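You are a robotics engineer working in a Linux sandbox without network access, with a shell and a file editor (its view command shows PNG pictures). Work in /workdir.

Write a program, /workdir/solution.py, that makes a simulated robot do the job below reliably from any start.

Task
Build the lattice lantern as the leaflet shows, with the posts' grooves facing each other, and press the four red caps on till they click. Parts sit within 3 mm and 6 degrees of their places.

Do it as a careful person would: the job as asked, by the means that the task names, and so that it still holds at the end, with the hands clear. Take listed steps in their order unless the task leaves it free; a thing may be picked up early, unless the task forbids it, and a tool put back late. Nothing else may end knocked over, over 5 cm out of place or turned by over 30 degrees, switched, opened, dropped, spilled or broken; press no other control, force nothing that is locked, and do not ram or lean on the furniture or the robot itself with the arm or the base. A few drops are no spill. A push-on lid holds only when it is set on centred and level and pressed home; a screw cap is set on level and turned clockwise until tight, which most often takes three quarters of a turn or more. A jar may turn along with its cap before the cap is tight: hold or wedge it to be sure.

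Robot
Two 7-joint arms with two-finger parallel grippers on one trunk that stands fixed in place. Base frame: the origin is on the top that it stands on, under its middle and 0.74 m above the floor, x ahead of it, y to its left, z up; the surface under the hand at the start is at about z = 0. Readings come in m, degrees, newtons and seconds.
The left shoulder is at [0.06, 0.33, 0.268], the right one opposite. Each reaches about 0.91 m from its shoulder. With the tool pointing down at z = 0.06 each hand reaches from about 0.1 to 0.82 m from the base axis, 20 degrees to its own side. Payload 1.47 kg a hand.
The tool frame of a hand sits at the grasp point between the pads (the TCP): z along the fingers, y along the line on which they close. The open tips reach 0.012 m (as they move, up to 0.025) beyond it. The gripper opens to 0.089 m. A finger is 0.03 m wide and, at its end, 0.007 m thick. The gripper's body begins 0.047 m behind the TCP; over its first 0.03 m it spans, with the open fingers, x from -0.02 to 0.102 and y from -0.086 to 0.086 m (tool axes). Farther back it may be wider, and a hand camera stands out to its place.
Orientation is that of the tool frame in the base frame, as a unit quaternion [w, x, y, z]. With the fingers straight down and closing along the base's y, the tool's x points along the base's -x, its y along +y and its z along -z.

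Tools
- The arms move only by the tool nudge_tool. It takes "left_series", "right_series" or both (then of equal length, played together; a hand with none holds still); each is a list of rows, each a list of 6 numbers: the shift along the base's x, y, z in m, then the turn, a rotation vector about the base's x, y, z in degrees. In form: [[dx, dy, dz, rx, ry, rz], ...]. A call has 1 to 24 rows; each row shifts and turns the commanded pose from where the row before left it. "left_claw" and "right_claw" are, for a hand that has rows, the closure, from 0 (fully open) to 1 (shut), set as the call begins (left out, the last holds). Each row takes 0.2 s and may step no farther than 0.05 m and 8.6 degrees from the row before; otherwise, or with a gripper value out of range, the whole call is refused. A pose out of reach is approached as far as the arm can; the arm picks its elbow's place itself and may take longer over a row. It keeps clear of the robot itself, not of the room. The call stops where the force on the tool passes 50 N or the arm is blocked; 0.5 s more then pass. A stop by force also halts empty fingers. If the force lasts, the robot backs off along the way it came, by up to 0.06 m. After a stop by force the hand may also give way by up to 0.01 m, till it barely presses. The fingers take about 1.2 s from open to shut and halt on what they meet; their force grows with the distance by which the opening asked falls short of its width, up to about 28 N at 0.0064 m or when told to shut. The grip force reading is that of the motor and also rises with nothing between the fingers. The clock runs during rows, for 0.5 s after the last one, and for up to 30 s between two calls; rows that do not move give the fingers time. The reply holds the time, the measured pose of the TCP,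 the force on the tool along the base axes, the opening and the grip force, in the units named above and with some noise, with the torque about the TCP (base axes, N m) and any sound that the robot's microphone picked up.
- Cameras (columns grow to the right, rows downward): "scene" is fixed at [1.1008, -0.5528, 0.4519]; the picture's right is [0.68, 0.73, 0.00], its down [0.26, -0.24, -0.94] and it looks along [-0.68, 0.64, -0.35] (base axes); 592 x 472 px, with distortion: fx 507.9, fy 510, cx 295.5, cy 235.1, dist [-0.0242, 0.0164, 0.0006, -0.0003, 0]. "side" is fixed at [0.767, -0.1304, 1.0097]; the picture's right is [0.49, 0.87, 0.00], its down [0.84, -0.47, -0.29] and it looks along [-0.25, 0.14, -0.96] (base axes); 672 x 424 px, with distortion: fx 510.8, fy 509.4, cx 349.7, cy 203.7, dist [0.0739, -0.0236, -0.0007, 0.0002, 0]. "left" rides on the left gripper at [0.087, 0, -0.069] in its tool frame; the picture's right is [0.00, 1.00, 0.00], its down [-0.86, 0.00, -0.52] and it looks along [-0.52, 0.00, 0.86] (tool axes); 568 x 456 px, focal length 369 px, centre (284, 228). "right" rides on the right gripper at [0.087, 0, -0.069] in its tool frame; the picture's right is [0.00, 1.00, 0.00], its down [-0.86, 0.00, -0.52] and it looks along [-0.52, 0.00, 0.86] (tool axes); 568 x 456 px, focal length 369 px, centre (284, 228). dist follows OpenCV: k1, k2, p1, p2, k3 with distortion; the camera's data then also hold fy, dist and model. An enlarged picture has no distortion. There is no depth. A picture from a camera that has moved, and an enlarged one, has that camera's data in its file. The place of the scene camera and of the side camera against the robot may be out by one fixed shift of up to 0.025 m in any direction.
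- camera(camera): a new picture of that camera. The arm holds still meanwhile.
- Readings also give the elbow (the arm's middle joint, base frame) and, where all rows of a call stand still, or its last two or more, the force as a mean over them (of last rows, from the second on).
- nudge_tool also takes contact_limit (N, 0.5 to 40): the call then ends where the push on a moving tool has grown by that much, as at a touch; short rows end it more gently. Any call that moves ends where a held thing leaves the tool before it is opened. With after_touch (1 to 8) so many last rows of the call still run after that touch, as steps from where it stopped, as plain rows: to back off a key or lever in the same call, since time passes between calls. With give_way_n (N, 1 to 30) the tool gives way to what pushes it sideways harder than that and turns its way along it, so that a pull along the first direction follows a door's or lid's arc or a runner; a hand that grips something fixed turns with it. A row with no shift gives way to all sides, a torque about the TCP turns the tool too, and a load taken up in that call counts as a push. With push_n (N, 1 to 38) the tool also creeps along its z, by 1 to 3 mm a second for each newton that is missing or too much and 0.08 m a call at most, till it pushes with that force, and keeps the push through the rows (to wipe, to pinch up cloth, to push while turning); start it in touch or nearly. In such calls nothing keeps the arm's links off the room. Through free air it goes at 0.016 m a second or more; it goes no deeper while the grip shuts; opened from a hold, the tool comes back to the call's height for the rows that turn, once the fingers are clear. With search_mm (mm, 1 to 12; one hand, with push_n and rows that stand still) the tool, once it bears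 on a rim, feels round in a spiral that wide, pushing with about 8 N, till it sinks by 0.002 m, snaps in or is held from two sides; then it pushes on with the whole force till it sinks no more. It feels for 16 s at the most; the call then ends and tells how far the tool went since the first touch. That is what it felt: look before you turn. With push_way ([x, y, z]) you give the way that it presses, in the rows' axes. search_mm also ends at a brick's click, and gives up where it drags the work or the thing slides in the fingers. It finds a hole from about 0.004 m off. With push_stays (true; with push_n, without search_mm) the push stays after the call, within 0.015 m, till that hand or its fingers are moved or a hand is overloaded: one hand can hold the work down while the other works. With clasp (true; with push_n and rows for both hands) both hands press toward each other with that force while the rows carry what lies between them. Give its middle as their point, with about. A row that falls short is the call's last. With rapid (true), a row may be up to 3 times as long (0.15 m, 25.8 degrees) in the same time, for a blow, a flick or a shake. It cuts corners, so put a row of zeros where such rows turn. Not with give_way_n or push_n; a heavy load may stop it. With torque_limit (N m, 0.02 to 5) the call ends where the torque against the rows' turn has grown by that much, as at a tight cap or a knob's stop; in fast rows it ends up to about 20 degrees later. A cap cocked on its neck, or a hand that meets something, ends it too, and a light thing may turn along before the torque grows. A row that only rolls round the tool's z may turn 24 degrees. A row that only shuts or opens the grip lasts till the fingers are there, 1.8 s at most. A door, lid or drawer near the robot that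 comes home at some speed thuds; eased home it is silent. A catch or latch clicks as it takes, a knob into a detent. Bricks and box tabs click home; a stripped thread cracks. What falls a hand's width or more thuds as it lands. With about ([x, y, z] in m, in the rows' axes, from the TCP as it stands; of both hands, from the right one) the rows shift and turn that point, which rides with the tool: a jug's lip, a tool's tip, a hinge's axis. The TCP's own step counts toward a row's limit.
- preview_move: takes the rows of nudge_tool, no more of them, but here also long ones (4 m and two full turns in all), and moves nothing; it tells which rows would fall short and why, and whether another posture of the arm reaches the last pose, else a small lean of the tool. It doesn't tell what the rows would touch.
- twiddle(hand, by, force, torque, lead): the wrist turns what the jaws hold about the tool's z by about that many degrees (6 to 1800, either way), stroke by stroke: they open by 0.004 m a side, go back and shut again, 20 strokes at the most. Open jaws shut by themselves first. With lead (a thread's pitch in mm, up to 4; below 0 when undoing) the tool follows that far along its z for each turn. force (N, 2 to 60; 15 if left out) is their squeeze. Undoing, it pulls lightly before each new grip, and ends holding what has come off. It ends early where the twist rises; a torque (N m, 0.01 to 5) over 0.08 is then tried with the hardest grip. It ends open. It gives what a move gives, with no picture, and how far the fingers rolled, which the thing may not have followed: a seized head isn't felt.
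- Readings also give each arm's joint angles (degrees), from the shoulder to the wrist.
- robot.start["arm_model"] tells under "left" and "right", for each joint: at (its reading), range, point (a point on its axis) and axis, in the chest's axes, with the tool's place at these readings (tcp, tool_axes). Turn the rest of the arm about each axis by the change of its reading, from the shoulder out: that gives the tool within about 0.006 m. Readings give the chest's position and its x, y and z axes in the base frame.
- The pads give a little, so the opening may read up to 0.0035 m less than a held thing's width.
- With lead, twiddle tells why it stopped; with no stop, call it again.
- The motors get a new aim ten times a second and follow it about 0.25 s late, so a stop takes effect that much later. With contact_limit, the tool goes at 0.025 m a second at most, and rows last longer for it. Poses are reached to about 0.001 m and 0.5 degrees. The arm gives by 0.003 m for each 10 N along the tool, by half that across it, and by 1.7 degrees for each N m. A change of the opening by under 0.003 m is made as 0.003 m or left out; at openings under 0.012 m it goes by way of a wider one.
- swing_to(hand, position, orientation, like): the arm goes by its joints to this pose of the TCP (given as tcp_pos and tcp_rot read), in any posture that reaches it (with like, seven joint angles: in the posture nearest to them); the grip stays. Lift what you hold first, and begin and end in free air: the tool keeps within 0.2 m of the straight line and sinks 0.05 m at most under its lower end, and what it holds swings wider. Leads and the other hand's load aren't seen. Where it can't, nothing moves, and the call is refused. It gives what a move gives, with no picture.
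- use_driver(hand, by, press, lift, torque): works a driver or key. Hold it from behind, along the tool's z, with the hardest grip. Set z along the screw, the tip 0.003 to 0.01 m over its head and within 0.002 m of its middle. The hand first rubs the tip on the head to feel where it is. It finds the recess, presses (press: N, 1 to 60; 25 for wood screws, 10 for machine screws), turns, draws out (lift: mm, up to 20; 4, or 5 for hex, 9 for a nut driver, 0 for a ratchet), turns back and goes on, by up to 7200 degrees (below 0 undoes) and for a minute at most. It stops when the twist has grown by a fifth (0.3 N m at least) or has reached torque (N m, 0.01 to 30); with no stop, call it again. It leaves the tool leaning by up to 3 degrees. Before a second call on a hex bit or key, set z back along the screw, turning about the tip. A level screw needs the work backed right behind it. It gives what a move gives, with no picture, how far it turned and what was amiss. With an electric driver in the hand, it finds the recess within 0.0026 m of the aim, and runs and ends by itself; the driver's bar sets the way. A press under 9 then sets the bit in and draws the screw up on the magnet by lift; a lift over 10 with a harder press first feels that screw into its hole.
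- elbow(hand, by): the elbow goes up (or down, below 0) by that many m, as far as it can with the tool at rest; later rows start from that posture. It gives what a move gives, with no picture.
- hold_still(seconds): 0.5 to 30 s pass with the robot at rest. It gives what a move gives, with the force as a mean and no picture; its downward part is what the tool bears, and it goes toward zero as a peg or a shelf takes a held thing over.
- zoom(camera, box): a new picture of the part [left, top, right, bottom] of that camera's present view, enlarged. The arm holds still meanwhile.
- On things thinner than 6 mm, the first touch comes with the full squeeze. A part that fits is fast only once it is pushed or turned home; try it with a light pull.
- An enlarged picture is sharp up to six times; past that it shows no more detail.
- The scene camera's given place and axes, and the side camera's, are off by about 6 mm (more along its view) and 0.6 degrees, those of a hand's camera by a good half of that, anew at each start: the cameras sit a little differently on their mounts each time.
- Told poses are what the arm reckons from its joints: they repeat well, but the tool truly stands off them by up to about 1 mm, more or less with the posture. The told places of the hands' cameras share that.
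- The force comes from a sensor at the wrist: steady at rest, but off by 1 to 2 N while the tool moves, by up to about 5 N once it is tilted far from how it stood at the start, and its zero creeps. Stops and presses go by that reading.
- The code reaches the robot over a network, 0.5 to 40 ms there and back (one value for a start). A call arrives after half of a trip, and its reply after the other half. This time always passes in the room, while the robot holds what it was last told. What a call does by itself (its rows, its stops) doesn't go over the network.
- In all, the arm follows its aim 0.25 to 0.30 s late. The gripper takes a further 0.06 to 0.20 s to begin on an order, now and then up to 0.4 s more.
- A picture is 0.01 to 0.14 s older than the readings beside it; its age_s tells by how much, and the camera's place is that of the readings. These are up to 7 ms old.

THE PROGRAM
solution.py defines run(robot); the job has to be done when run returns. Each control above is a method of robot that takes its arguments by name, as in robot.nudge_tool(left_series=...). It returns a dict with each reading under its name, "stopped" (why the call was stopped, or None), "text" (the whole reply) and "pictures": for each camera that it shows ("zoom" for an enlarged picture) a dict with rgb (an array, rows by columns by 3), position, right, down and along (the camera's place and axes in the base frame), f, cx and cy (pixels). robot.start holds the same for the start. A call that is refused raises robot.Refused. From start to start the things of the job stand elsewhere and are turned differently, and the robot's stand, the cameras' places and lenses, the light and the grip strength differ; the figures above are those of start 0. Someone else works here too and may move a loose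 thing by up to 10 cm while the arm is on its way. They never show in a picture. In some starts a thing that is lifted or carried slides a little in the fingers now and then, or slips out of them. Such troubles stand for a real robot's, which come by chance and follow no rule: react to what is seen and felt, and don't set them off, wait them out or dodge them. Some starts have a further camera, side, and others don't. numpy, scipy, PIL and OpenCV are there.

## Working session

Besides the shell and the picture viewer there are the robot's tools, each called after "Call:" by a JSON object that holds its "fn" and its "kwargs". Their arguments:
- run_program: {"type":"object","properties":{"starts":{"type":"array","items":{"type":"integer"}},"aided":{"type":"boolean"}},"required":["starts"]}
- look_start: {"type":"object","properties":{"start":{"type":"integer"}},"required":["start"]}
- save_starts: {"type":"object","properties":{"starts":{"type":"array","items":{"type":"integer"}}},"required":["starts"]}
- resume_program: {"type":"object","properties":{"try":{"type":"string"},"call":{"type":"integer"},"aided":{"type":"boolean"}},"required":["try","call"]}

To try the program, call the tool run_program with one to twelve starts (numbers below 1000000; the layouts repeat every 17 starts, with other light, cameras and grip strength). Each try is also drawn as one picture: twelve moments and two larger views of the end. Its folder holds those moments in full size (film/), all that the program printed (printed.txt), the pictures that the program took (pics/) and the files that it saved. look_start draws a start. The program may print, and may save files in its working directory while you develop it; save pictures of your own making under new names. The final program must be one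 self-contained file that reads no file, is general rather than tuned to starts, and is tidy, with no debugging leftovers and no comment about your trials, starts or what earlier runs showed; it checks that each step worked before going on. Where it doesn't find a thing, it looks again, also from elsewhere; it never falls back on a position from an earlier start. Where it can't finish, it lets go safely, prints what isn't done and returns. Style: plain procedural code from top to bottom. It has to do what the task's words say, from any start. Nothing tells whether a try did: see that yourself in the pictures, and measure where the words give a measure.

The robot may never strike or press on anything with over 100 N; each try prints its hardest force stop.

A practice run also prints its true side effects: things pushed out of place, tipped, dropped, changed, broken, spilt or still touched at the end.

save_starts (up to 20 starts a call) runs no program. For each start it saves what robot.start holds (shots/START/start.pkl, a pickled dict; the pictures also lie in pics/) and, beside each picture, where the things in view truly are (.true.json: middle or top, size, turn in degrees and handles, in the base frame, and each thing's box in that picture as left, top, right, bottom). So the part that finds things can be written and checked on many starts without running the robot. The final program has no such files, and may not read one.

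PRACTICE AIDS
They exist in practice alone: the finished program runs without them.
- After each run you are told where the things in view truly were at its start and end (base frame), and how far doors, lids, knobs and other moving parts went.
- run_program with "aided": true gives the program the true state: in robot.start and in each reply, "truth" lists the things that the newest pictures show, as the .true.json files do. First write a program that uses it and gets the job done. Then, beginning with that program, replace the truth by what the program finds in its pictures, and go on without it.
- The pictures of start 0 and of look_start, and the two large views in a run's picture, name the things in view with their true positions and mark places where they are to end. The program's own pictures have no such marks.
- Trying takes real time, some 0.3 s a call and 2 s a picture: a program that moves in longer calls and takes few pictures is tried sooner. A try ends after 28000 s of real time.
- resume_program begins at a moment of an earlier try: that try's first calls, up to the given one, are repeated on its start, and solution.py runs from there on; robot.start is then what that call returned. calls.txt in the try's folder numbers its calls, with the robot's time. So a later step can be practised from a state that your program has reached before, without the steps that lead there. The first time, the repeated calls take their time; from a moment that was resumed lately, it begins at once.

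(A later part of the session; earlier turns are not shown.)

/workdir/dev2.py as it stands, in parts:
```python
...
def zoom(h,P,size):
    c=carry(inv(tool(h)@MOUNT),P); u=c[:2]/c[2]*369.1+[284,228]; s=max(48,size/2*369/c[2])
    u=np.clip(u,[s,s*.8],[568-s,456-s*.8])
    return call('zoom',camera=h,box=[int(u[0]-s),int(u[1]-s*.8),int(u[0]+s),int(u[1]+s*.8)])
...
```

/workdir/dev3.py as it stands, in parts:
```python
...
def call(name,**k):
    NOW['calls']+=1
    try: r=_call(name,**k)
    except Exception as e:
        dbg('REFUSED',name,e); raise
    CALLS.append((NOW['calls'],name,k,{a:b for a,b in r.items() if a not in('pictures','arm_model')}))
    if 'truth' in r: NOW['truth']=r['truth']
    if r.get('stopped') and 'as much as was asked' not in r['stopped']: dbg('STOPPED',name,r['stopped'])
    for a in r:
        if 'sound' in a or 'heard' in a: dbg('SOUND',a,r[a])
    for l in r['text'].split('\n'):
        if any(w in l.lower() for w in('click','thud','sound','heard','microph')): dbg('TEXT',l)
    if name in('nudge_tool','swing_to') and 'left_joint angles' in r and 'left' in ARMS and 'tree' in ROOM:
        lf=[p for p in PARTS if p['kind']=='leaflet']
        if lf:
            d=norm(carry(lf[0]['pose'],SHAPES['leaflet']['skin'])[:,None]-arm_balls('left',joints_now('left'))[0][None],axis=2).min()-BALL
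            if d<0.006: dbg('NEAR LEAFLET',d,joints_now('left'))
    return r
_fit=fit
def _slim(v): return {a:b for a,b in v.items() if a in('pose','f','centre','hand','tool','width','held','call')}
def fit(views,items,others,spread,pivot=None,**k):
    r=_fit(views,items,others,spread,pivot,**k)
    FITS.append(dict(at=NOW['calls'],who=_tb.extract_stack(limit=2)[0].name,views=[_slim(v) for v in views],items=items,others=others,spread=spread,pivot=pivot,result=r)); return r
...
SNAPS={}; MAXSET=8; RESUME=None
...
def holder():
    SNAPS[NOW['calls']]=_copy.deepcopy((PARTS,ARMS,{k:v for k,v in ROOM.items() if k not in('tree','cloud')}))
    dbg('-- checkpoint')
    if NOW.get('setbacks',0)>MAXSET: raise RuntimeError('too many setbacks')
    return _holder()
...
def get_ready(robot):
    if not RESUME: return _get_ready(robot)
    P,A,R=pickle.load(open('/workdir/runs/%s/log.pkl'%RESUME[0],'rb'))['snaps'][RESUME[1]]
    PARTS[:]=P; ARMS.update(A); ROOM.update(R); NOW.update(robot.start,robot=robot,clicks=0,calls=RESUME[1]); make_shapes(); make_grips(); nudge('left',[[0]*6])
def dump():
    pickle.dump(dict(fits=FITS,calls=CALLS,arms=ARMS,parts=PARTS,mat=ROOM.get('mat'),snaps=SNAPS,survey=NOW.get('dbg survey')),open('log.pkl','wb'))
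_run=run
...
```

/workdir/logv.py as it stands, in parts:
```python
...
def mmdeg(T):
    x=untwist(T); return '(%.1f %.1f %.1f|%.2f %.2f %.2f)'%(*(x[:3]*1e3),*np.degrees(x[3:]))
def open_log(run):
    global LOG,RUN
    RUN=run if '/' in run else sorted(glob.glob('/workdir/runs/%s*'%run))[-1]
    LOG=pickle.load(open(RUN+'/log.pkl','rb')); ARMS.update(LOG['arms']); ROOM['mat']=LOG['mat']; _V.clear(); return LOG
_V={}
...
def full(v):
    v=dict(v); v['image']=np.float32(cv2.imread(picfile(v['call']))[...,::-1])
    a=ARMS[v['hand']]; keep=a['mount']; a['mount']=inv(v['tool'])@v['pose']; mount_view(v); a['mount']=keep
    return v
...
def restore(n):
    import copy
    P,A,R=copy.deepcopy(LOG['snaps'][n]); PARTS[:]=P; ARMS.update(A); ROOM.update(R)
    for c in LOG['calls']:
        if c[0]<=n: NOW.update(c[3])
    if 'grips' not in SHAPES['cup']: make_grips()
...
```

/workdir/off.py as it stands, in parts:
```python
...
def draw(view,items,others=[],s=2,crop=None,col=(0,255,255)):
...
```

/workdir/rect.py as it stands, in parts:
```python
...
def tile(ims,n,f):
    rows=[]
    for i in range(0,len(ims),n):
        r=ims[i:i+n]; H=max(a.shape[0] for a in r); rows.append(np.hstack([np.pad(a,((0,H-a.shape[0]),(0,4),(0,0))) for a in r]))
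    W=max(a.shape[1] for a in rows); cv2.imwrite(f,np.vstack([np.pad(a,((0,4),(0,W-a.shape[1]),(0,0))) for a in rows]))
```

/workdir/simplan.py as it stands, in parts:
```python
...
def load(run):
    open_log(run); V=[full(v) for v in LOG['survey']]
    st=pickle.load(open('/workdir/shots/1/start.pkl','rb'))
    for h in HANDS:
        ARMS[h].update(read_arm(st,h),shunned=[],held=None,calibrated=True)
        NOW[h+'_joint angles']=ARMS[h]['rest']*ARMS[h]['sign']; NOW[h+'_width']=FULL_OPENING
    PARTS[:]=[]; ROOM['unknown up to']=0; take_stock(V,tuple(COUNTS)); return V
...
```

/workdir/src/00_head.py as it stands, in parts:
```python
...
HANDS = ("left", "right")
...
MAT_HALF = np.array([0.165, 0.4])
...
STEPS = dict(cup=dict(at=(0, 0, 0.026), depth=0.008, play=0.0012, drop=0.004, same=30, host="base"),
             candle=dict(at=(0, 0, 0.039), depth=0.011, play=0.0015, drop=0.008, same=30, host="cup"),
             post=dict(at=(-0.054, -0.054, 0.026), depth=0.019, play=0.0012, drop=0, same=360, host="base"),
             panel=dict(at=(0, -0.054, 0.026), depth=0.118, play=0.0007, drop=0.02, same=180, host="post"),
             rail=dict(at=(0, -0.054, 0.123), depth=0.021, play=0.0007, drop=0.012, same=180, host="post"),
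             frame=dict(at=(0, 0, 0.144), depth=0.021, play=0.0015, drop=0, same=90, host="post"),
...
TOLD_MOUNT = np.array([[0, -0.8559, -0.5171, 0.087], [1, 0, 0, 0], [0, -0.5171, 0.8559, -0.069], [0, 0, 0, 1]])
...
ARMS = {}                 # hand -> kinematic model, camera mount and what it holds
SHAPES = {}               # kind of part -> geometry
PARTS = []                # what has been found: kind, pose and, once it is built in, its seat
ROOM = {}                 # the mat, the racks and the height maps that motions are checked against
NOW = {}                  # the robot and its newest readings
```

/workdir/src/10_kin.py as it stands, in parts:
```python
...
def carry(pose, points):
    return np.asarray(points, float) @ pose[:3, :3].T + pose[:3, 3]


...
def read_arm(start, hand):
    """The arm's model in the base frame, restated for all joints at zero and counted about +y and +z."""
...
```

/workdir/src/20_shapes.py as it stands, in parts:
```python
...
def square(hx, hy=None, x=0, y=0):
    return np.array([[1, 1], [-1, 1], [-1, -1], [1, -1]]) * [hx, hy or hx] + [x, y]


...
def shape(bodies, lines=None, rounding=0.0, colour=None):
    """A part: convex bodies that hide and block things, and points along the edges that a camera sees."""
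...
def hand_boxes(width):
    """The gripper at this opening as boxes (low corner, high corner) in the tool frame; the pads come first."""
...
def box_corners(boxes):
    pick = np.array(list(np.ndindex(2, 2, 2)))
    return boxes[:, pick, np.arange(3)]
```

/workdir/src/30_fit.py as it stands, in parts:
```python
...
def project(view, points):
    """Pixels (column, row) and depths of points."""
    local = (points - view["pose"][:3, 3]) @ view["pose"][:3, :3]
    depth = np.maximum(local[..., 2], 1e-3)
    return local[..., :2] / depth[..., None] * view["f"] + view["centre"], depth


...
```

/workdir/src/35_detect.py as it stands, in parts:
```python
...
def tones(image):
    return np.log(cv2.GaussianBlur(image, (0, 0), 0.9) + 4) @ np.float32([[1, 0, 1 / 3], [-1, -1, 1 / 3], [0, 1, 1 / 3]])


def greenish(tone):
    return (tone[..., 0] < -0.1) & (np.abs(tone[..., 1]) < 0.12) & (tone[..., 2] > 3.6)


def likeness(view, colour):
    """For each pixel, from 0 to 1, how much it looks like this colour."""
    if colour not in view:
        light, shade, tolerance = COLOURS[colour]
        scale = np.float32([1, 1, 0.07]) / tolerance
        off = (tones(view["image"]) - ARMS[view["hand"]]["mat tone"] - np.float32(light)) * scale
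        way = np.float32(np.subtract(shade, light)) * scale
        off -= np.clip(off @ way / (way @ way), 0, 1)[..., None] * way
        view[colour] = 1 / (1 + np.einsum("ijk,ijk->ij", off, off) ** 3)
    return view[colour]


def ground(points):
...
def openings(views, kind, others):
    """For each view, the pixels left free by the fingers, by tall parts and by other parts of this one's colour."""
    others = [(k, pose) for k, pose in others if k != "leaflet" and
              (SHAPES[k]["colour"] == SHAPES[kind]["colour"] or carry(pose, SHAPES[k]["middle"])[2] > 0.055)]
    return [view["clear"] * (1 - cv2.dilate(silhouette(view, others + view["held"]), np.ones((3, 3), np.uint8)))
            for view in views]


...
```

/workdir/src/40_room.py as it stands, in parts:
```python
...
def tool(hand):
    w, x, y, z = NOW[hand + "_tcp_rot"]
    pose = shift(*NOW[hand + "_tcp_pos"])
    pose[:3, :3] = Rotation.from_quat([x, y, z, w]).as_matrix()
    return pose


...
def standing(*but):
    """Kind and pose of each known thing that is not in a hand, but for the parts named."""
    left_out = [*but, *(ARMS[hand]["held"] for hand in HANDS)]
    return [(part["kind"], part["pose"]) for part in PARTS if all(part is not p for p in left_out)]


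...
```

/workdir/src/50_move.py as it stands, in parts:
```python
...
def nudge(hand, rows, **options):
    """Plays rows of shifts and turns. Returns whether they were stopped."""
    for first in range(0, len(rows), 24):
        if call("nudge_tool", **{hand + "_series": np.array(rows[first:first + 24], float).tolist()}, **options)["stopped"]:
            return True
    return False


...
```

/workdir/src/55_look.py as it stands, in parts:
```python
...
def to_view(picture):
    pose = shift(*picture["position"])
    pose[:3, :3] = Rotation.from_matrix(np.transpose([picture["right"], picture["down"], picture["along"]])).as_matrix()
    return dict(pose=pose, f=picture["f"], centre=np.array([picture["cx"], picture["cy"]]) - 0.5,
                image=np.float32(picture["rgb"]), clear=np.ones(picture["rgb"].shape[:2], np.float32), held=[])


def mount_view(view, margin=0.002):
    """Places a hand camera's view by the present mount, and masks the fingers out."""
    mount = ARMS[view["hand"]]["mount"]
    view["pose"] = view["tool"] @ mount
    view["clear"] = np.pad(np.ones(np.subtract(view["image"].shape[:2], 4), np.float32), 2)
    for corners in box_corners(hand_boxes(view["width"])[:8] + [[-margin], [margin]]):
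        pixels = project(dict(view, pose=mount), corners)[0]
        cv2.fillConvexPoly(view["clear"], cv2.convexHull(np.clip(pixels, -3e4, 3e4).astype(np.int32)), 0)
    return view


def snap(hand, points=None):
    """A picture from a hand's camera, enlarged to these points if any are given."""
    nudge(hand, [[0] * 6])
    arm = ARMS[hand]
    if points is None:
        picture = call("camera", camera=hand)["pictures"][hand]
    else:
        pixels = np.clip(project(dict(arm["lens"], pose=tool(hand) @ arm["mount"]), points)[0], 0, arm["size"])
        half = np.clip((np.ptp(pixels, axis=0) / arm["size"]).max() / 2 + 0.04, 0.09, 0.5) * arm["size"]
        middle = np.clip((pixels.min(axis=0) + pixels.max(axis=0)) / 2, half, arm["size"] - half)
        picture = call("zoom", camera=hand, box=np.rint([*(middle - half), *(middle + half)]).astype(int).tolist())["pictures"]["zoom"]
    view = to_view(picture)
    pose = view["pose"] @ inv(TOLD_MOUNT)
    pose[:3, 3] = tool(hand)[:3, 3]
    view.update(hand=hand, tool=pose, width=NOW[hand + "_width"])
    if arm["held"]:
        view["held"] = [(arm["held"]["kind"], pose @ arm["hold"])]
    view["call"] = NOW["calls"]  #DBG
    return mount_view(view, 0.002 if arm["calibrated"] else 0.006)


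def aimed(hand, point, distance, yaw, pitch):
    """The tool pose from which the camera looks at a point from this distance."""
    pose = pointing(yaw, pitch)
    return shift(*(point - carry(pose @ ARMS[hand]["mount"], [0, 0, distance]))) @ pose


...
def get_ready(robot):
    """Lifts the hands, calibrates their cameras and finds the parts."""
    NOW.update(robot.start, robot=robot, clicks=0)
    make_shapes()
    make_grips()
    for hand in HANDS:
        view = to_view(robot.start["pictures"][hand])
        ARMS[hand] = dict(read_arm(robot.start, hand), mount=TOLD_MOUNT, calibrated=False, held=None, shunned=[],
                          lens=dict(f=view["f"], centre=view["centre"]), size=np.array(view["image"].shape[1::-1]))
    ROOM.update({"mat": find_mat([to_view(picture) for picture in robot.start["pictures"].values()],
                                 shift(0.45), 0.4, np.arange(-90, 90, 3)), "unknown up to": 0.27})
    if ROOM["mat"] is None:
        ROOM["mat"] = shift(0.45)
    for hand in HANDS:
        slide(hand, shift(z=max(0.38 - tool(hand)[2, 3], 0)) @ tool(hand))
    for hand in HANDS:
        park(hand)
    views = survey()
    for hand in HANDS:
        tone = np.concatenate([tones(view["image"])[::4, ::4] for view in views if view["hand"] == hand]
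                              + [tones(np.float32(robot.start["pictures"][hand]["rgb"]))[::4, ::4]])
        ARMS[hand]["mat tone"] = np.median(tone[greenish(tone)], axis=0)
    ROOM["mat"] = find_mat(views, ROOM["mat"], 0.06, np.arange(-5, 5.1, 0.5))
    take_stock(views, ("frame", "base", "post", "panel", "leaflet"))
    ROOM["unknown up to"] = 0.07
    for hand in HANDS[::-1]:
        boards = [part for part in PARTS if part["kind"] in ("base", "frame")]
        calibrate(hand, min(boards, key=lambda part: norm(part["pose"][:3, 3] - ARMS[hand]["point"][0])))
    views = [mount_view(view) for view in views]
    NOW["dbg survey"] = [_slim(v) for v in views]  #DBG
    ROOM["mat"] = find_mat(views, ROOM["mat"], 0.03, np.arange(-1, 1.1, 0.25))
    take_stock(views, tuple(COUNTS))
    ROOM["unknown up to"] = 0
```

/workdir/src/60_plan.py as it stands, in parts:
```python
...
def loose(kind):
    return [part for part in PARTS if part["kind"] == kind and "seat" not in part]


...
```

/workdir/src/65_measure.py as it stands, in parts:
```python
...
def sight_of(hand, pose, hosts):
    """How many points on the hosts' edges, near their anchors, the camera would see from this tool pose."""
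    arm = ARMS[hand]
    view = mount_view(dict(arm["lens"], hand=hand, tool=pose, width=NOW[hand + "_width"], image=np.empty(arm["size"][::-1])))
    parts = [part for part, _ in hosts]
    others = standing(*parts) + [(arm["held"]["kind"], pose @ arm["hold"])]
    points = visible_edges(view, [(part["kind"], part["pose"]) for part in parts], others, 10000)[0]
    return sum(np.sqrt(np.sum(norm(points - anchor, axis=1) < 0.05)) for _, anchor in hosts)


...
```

View /workdir/v/a.png

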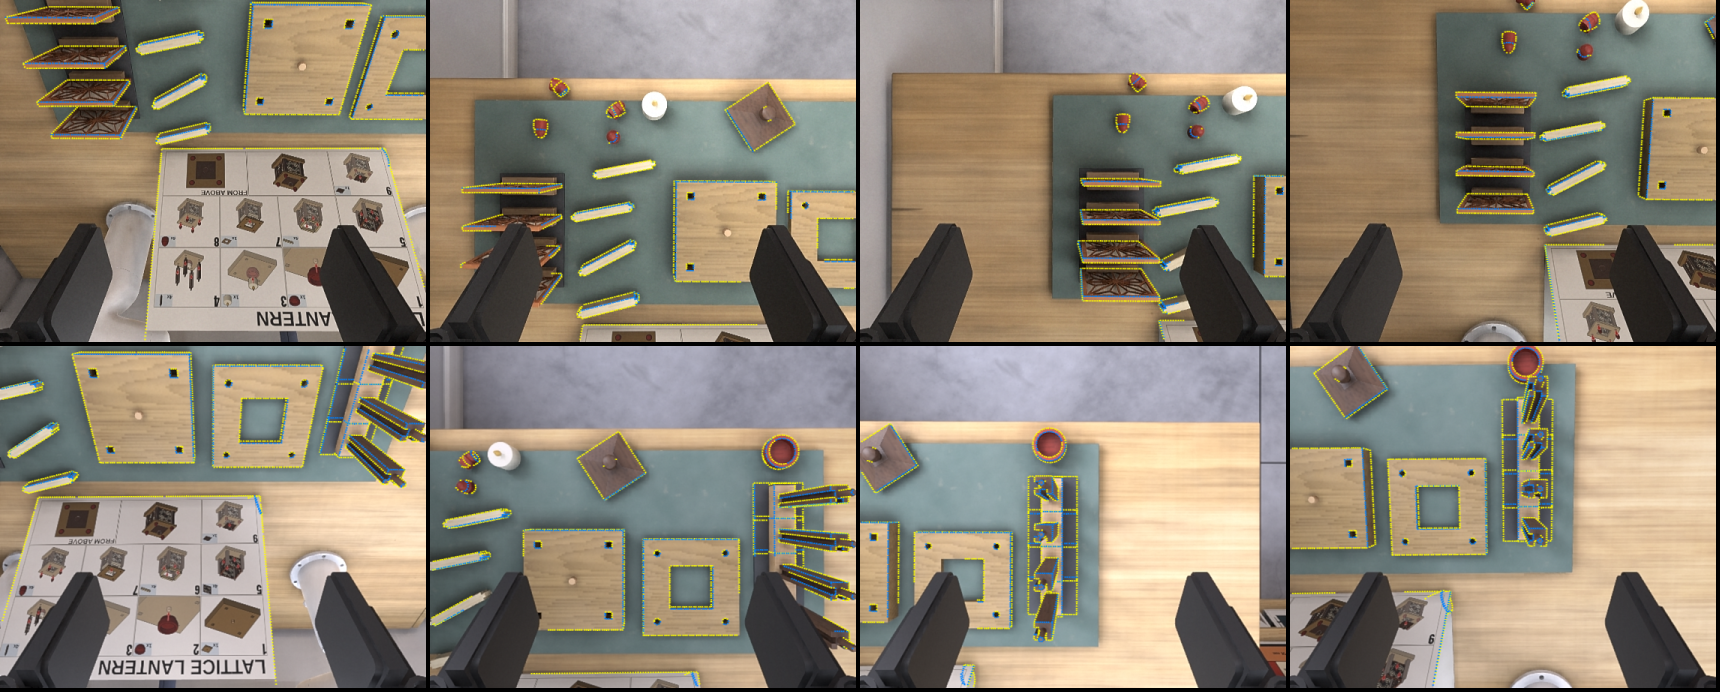

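```bash
cd /workdir && python - <<'E'
import re
def sub(p,a,b,n=1):
    s=open(p).read(); assert a in s,(p,a); open(p,'w').write(s.replace(a,b))
sub('src/35_detect.py','ARMS[view["hand"]]["mat tone"]','TONES[view["camera"]]')
sub('src/35_detect.py','''        view[colour] = 1 / (1 + np.einsum("ijk,ijk->ij", off, off) ** 3)
''','''        view[colour] = 1 / (1 + np.einsum("ijk,ijk->ij", off, off) ** 3)
        if colour == "white":
            view[colour][(view["image"].min(axis=2) > 215) & (np.ptp(view["image"], axis=2) < 25)] = 1
''')
sub('src/35_detect.py','''    others = [(k, pose) for k, pose in others if k != "leaflet" and
              (SHAPES[k]["colour"] == SHAPES[kind]["colour"] or carry(pose, SHAPES[k]["middle"])[2] > 0.055)]''','''    others = [(k, pose) for k, pose in others if SHAPES[k]["colour"] == SHAPES[kind]["colour"]
              or (k != "leaflet" and carry(pose, SHAPES[k]["middle"])[2] > 0.055)]''')
sub('src/35_detect.py','''def likeness(''','''def mat_tone(images):
    """The mat's colour in a camera's pictures; other colours are judged against it."""
    tone = np.concatenate([tones(np.float32(image))[::4, ::4].reshape(-1, 3) for image in images])
    return np.median(tone[greenish(tone)], axis=0)


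def likeness(''')
sub('src/00_head.py','SHAPES = {} ','TONES = {}                # camera -> the mat\'s colour as it sees it\nSHAPES = {} ')
s=open('src/55_look.py').read()
s=s.replace('view["hand"]','view["camera"]').replace('view.update(hand=hand,','view.update(camera=hand,')
a=s.index('def snap(hand'); b=s.index('    view = to_view(picture)\n    pose')
s=s[:a]+'''def zoom(camera, lens, points):
    """A picture enlarged to these points, by a camera that stands and sees as lens says."""
    size = np.array(lens["image"].shape[1::-1])
    pixels = np.clip(project(lens, points)[0], 0, size)
    half = np.clip((np.ptp(pixels, axis=0) / size).max() / 2 + 0.04, 0.09, 0.5) * size
    middle = np.clip((pixels.min(axis=0) + pixels.max(axis=0)) / 2, half, size - half)
    box = np.rint([*(middle - half), *(middle + half)]).astype(int).tolist()
    return call("zoom", camera=camera, box=box)["pictures"]["zoom"]


def snap(hand, points=None):
    """A picture from a hand's camera, enlarged to these points if any are given."""
    nudge(hand, [[0] * 6])
    arm = ARMS[hand]
    if points is None:
        picture = call("camera", camera=hand)["pictures"][hand]
    else:
        picture = zoom(hand, dict(arm["lens"], pose=tool(hand) @ arm["mount"]), points)
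'''+s[b:]
s=s.replace('''def aimed(''','''def snap_scene(points):
    """A picture from the fixed camera, enlarged to these points, with the grippers masked out."""
    lens = ROOM["scene"]
    view = to_view(zoom("scene", dict(lens, pose=lens["error"] @ lens["pose"]), points))
    view.update(camera="scene", pose=lens["error"] @ view["pose"])
    for hand in HANDS:
        for corners in carry(tool(hand), box_corners(hand_boxes(NOW[hand + "_width"]))):
            blank_out(view, corners)
    view["call"] = NOW["calls"]  #DBG
    view["hands"] = [(tool(h), NOW[h + "_width"]) for h in HANDS]  #DBG
    return view


def place_scene_camera():
    """Finds how far the fixed camera stands off its told place, from the things that it sees."""
    items = [(kind, pose) for kind, pose in standing() if kind in STEPS or kind == "base"]
    view = snap_scene(carry(ROOM["mat"], square(*(MAT_HALF + 0.1)) @ np.eye(2, 3)))
    for wide, angle in ((14, 0.5), (4, 0.5), (2, 0.2)):
        motion, support, _ = fit([view], items, [], (wide, wide, wide, angle, angle, angle))
        view["pose"], ROOM["scene"]["error"] = inv(motion) @ view["pose"], inv(motion) @ ROOM["scene"]["error"]
    ROOM["scene"]["placed"] = support > 0.5
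    dbg("scene camera", mmdeg(ROOM["scene"]["error"]), support)  #DBG


def aimed(''')
s=s.replace('''        pixels = project(dict(view, pose=mount), corners)[0]
        cv2.fillConvexPoly(view["clear"], cv2.convexHull(np.clip(pixels, -3e4, 3e4).astype(np.int32)), 0)
''','''        blank_out(view, carry(view["tool"], corners))
''').replace('''    mount = ARMS[view["camera"]]["mount"]
    view["pose"] = view["tool"] @ mount
''','''    view["pose"] = view["tool"] @ ARMS[view["camera"]]["mount"]
''').replace('''def mount_view(''','''def blank_out(view, corners):
    pixels = np.clip(project(view, corners)[0], -3e4, 3e4)
    cv2.fillConvexPoly(view["clear"], cv2.convexHull(pixels.astype(np.int32)), 0)


def mount_view(''')
s=s.replace('''        view = to_view(robot.start["pictures"][hand])
        ARMS[hand] = dict(read_arm(robot.start, hand), mount=TOLD_MOUNT, calibrated=False, held=None, shunned=[],
                          lens=dict(f=view["f"], centre=view["centre"]), size=np.array(view["image"].shape[1::-1]))
''','''        ARMS[hand] = dict(read_arm(robot.start, hand), lens=to_view(robot.start["pictures"][hand]), mount=TOLD_MOUNT,
                          calibrated=False, held=None, shunned=[])
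    ROOM["scene"] = dict(to_view(robot.start["pictures"]["scene"]), error=np.eye(4))
    TONES["scene"] = mat_tone([ROOM["scene"]["image"]])
''')
s=s.replace('''        tone = np.concatenate([tones(view["image"])[::4, ::4] for view in views if view["camera"] == hand]
                              + [tones(np.float32(robot.start["pictures"][hand]["rgb"]))[::4, ::4]])
        ARMS[hand]["mat tone"] = np.median(tone[greenish(tone)], axis=0)
''','''        TONES[hand] = mat_tone([view["image"] for view in views if view["camera"] == hand] + [ARMS[hand]["lens"]["image"]])
''')
s=s.replace('''    ROOM["unknown up to"] = 0
''','''    ROOM["unknown up to"] = 0
    place_scene_camera()
''')
open('src/55_look.py','w').write(s)
sub('src/65_measure.py','''dict(arm["lens"], hand=hand, tool=pose, width=NOW[hand + "_width"], image=np.empty(arm["size"][::-1]))''','''dict(arm["lens"], camera=hand, tool=pose, width=NOW[hand + "_width"])''')
sub('logv.py',"ARMS.update(LOG['arms']);","ARMS.update(LOG['arms']); TONES.update(LOG.get('tones') or {h:ARMS[h]['mat tone'] for h in HANDS});")
sub('logv.py',"""    a=ARMS[v['hand']];""","""    v.setdefault('camera',v.get('hand'))
    if v['camera']=='scene':
        v['clear']=np.ones(v['image'].shape[:2],np.float32)
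        for T,w in v['hands']:
            for c in carry(T,box_corners(hand_boxes(w))): blank_out(v,c)
        return v
    a=ARMS[v['camera']];""")
sub('dev3.py',"'hand','tool'","'camera','hands','tool'")
sub('dev3.py',"snaps=SNAPS,","snaps=SNAPS,tones=TONES,scene=ROOM.get('scene'),")
sub('dev3.py',"SNAPS[NOW['calls']]=_copy.deepcopy((PARTS,ARMS,{k:v for k,v in ROOM.items() if k not in('tree','cloud')}))","SNAPS[NOW['calls']]=_copy.deepcopy((PARTS,{h:{k:v for k,v in a.items() if k!='lens'} for h,a in ARMS.items()},{k:v for k,v in ROOM.items() if k not in('tree','cloud','scene')}))")
sub('dev3.py',"""    P,A,R=pickle.load(open('/workdir/runs/%s/log.pkl'%RESUME[0],'rb'))['snaps'][RESUME[1]]
    PARTS[:]=P; ARMS.update(A);""","""    L=pickle.load(open('/workdir/runs/%s/log.pkl'%RESUME[0],'rb')); P,A,R=L['snaps'][RESUME[1]]; TONES.update(L['tones']); ROOM['scene']=L['scene']
    PARTS[:]=P; ARMS.update({h:dict(A[h],lens=L['arms'][h]['lens']) for h in A});""")
sub('dev3.py',"dbg('REFUSED',name,e); raise","dbg('REFUSED',name,e); NOW['calls']-=1; raise")
sub('logv.py',"ARMS.update(A); ROOM.update(R)","[ARMS[h].update(A[h]) for h in A]; ROOM.update(R); ROOM['scene']=LOG.get('scene')")
E
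cat > /tmp/t33.py <<'E'
__name__='x'; exec(open('/workdir/simplan.py').read())
ims=[]
for r,n in [('013_start1',1),('013_start2',2),('013_start3',3),('013_start5',5)]+[('011_start%d'%i,i) for i in (0,4,7,8,10,15)]:
    load(r); c=pickle.load(open('shots/%d/start.pkl'%n,'rb'))['pictures']['scene']
    K=np.array([[c['f'],0,c['cx']-.5],[0,c['fy'],c['cy']-.5],[0,0,1]]); K2=K.copy(); K2[1,1]=c['f']
    v=to_view(dict(c,rgb=cv2.undistort(c['rgb'],K,np.array(c['dist']),None,K2))); v['camera']='scene'; TONES['scene']=mat_tone([v['image']])
    ROOM['scene']=dict(error=np.eye(4)); snap_scene=lambda p:v; P0=v['pose'].copy()
    def dbg(*a):
        if a[0]=='scene camera': print(r,a[2],'camera moved',mmdeg(inv(P0)@v['pose']),'candle',[mmdeg(p['pose']) for p in loose('candle')],len(PARTS))
    place_scene_camera()
    if n in (2,5,10): ims.append(draw(v,standing(),[],s=1))
tile(ims,3,'v/a.png')
E
python /tmp/t33.py
```

```text
013_start1 0.8293838862559242 camera moved (6.0 -9.8 -4.6|-0.10 0.02 -0.35) candle ['(579.2 142.9 12.4|-0.64 -0.60 0.00)'] 26
013_start2 0.8756756756756757 camera moved (7.1 -10.4 -3.8|0.08 -0.13 -0.61) candle ['(616.9 129.5 13.4|-0.39 -0.59 0.00)'] 26
013_start3 0.8540540540540541 camera moved (-10.2 -4.4 -9.3|-0.33 -0.49 -0.53) candle ['(625.5 -251.4 11.2|-0.73 -0.48 0.00)'] 26
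013_start5 0.88 camera moved (-6.8 1.0 -12.2|0.77 -0.67 0.01) candle ['(508.7 157.4 12.8|1.30 0.08 0.00)'] 26
011_start0 0.8677248677248677 camera moved (3.3 -6.5 -5.0|-0.03 -0.03 -0.18) candle ['(623.9 195.1 12.8|0.13 -0.61 0.25)'] 26
011_start4 0.7624309392265194 camera moved (-4.3 -6.7 -10.8|-0.51 -0.31 -0.26) candle ['(611.1 -279.7 12.2|-0.80 -1.25 -0.24)'] 26
011_start7 0.7722222222222223 camera moved (-11.4 -7.7 1.0|0.31 0.09 0.61) candle ['(553.9 -163.8 12.6|0.74 0.37 0.00)'] 26
011_start8 0.8426966292134831 camera moved (4.7 -11.6 -16.1|-0.73 -0.53 0.14) candle ['(667.5 -119.4 -0.7|-3.35 -4.15 0.12)'] 26
011_start10 0.8585858585858586 camera moved (8.3 -15.5 -12.6|-0.12 0.45 -0.41) candle ['(551.9 -89.6 12.1|-0.17 -0.41 -0.25)'] 26
011_start15 0.865979381443299 camera moved (-13.8 -12.5 1.3|0.04 -0.30 -0.22) candle ['(605.1 299.3 11.5|0.75 0.12 0.00)'] 26
```

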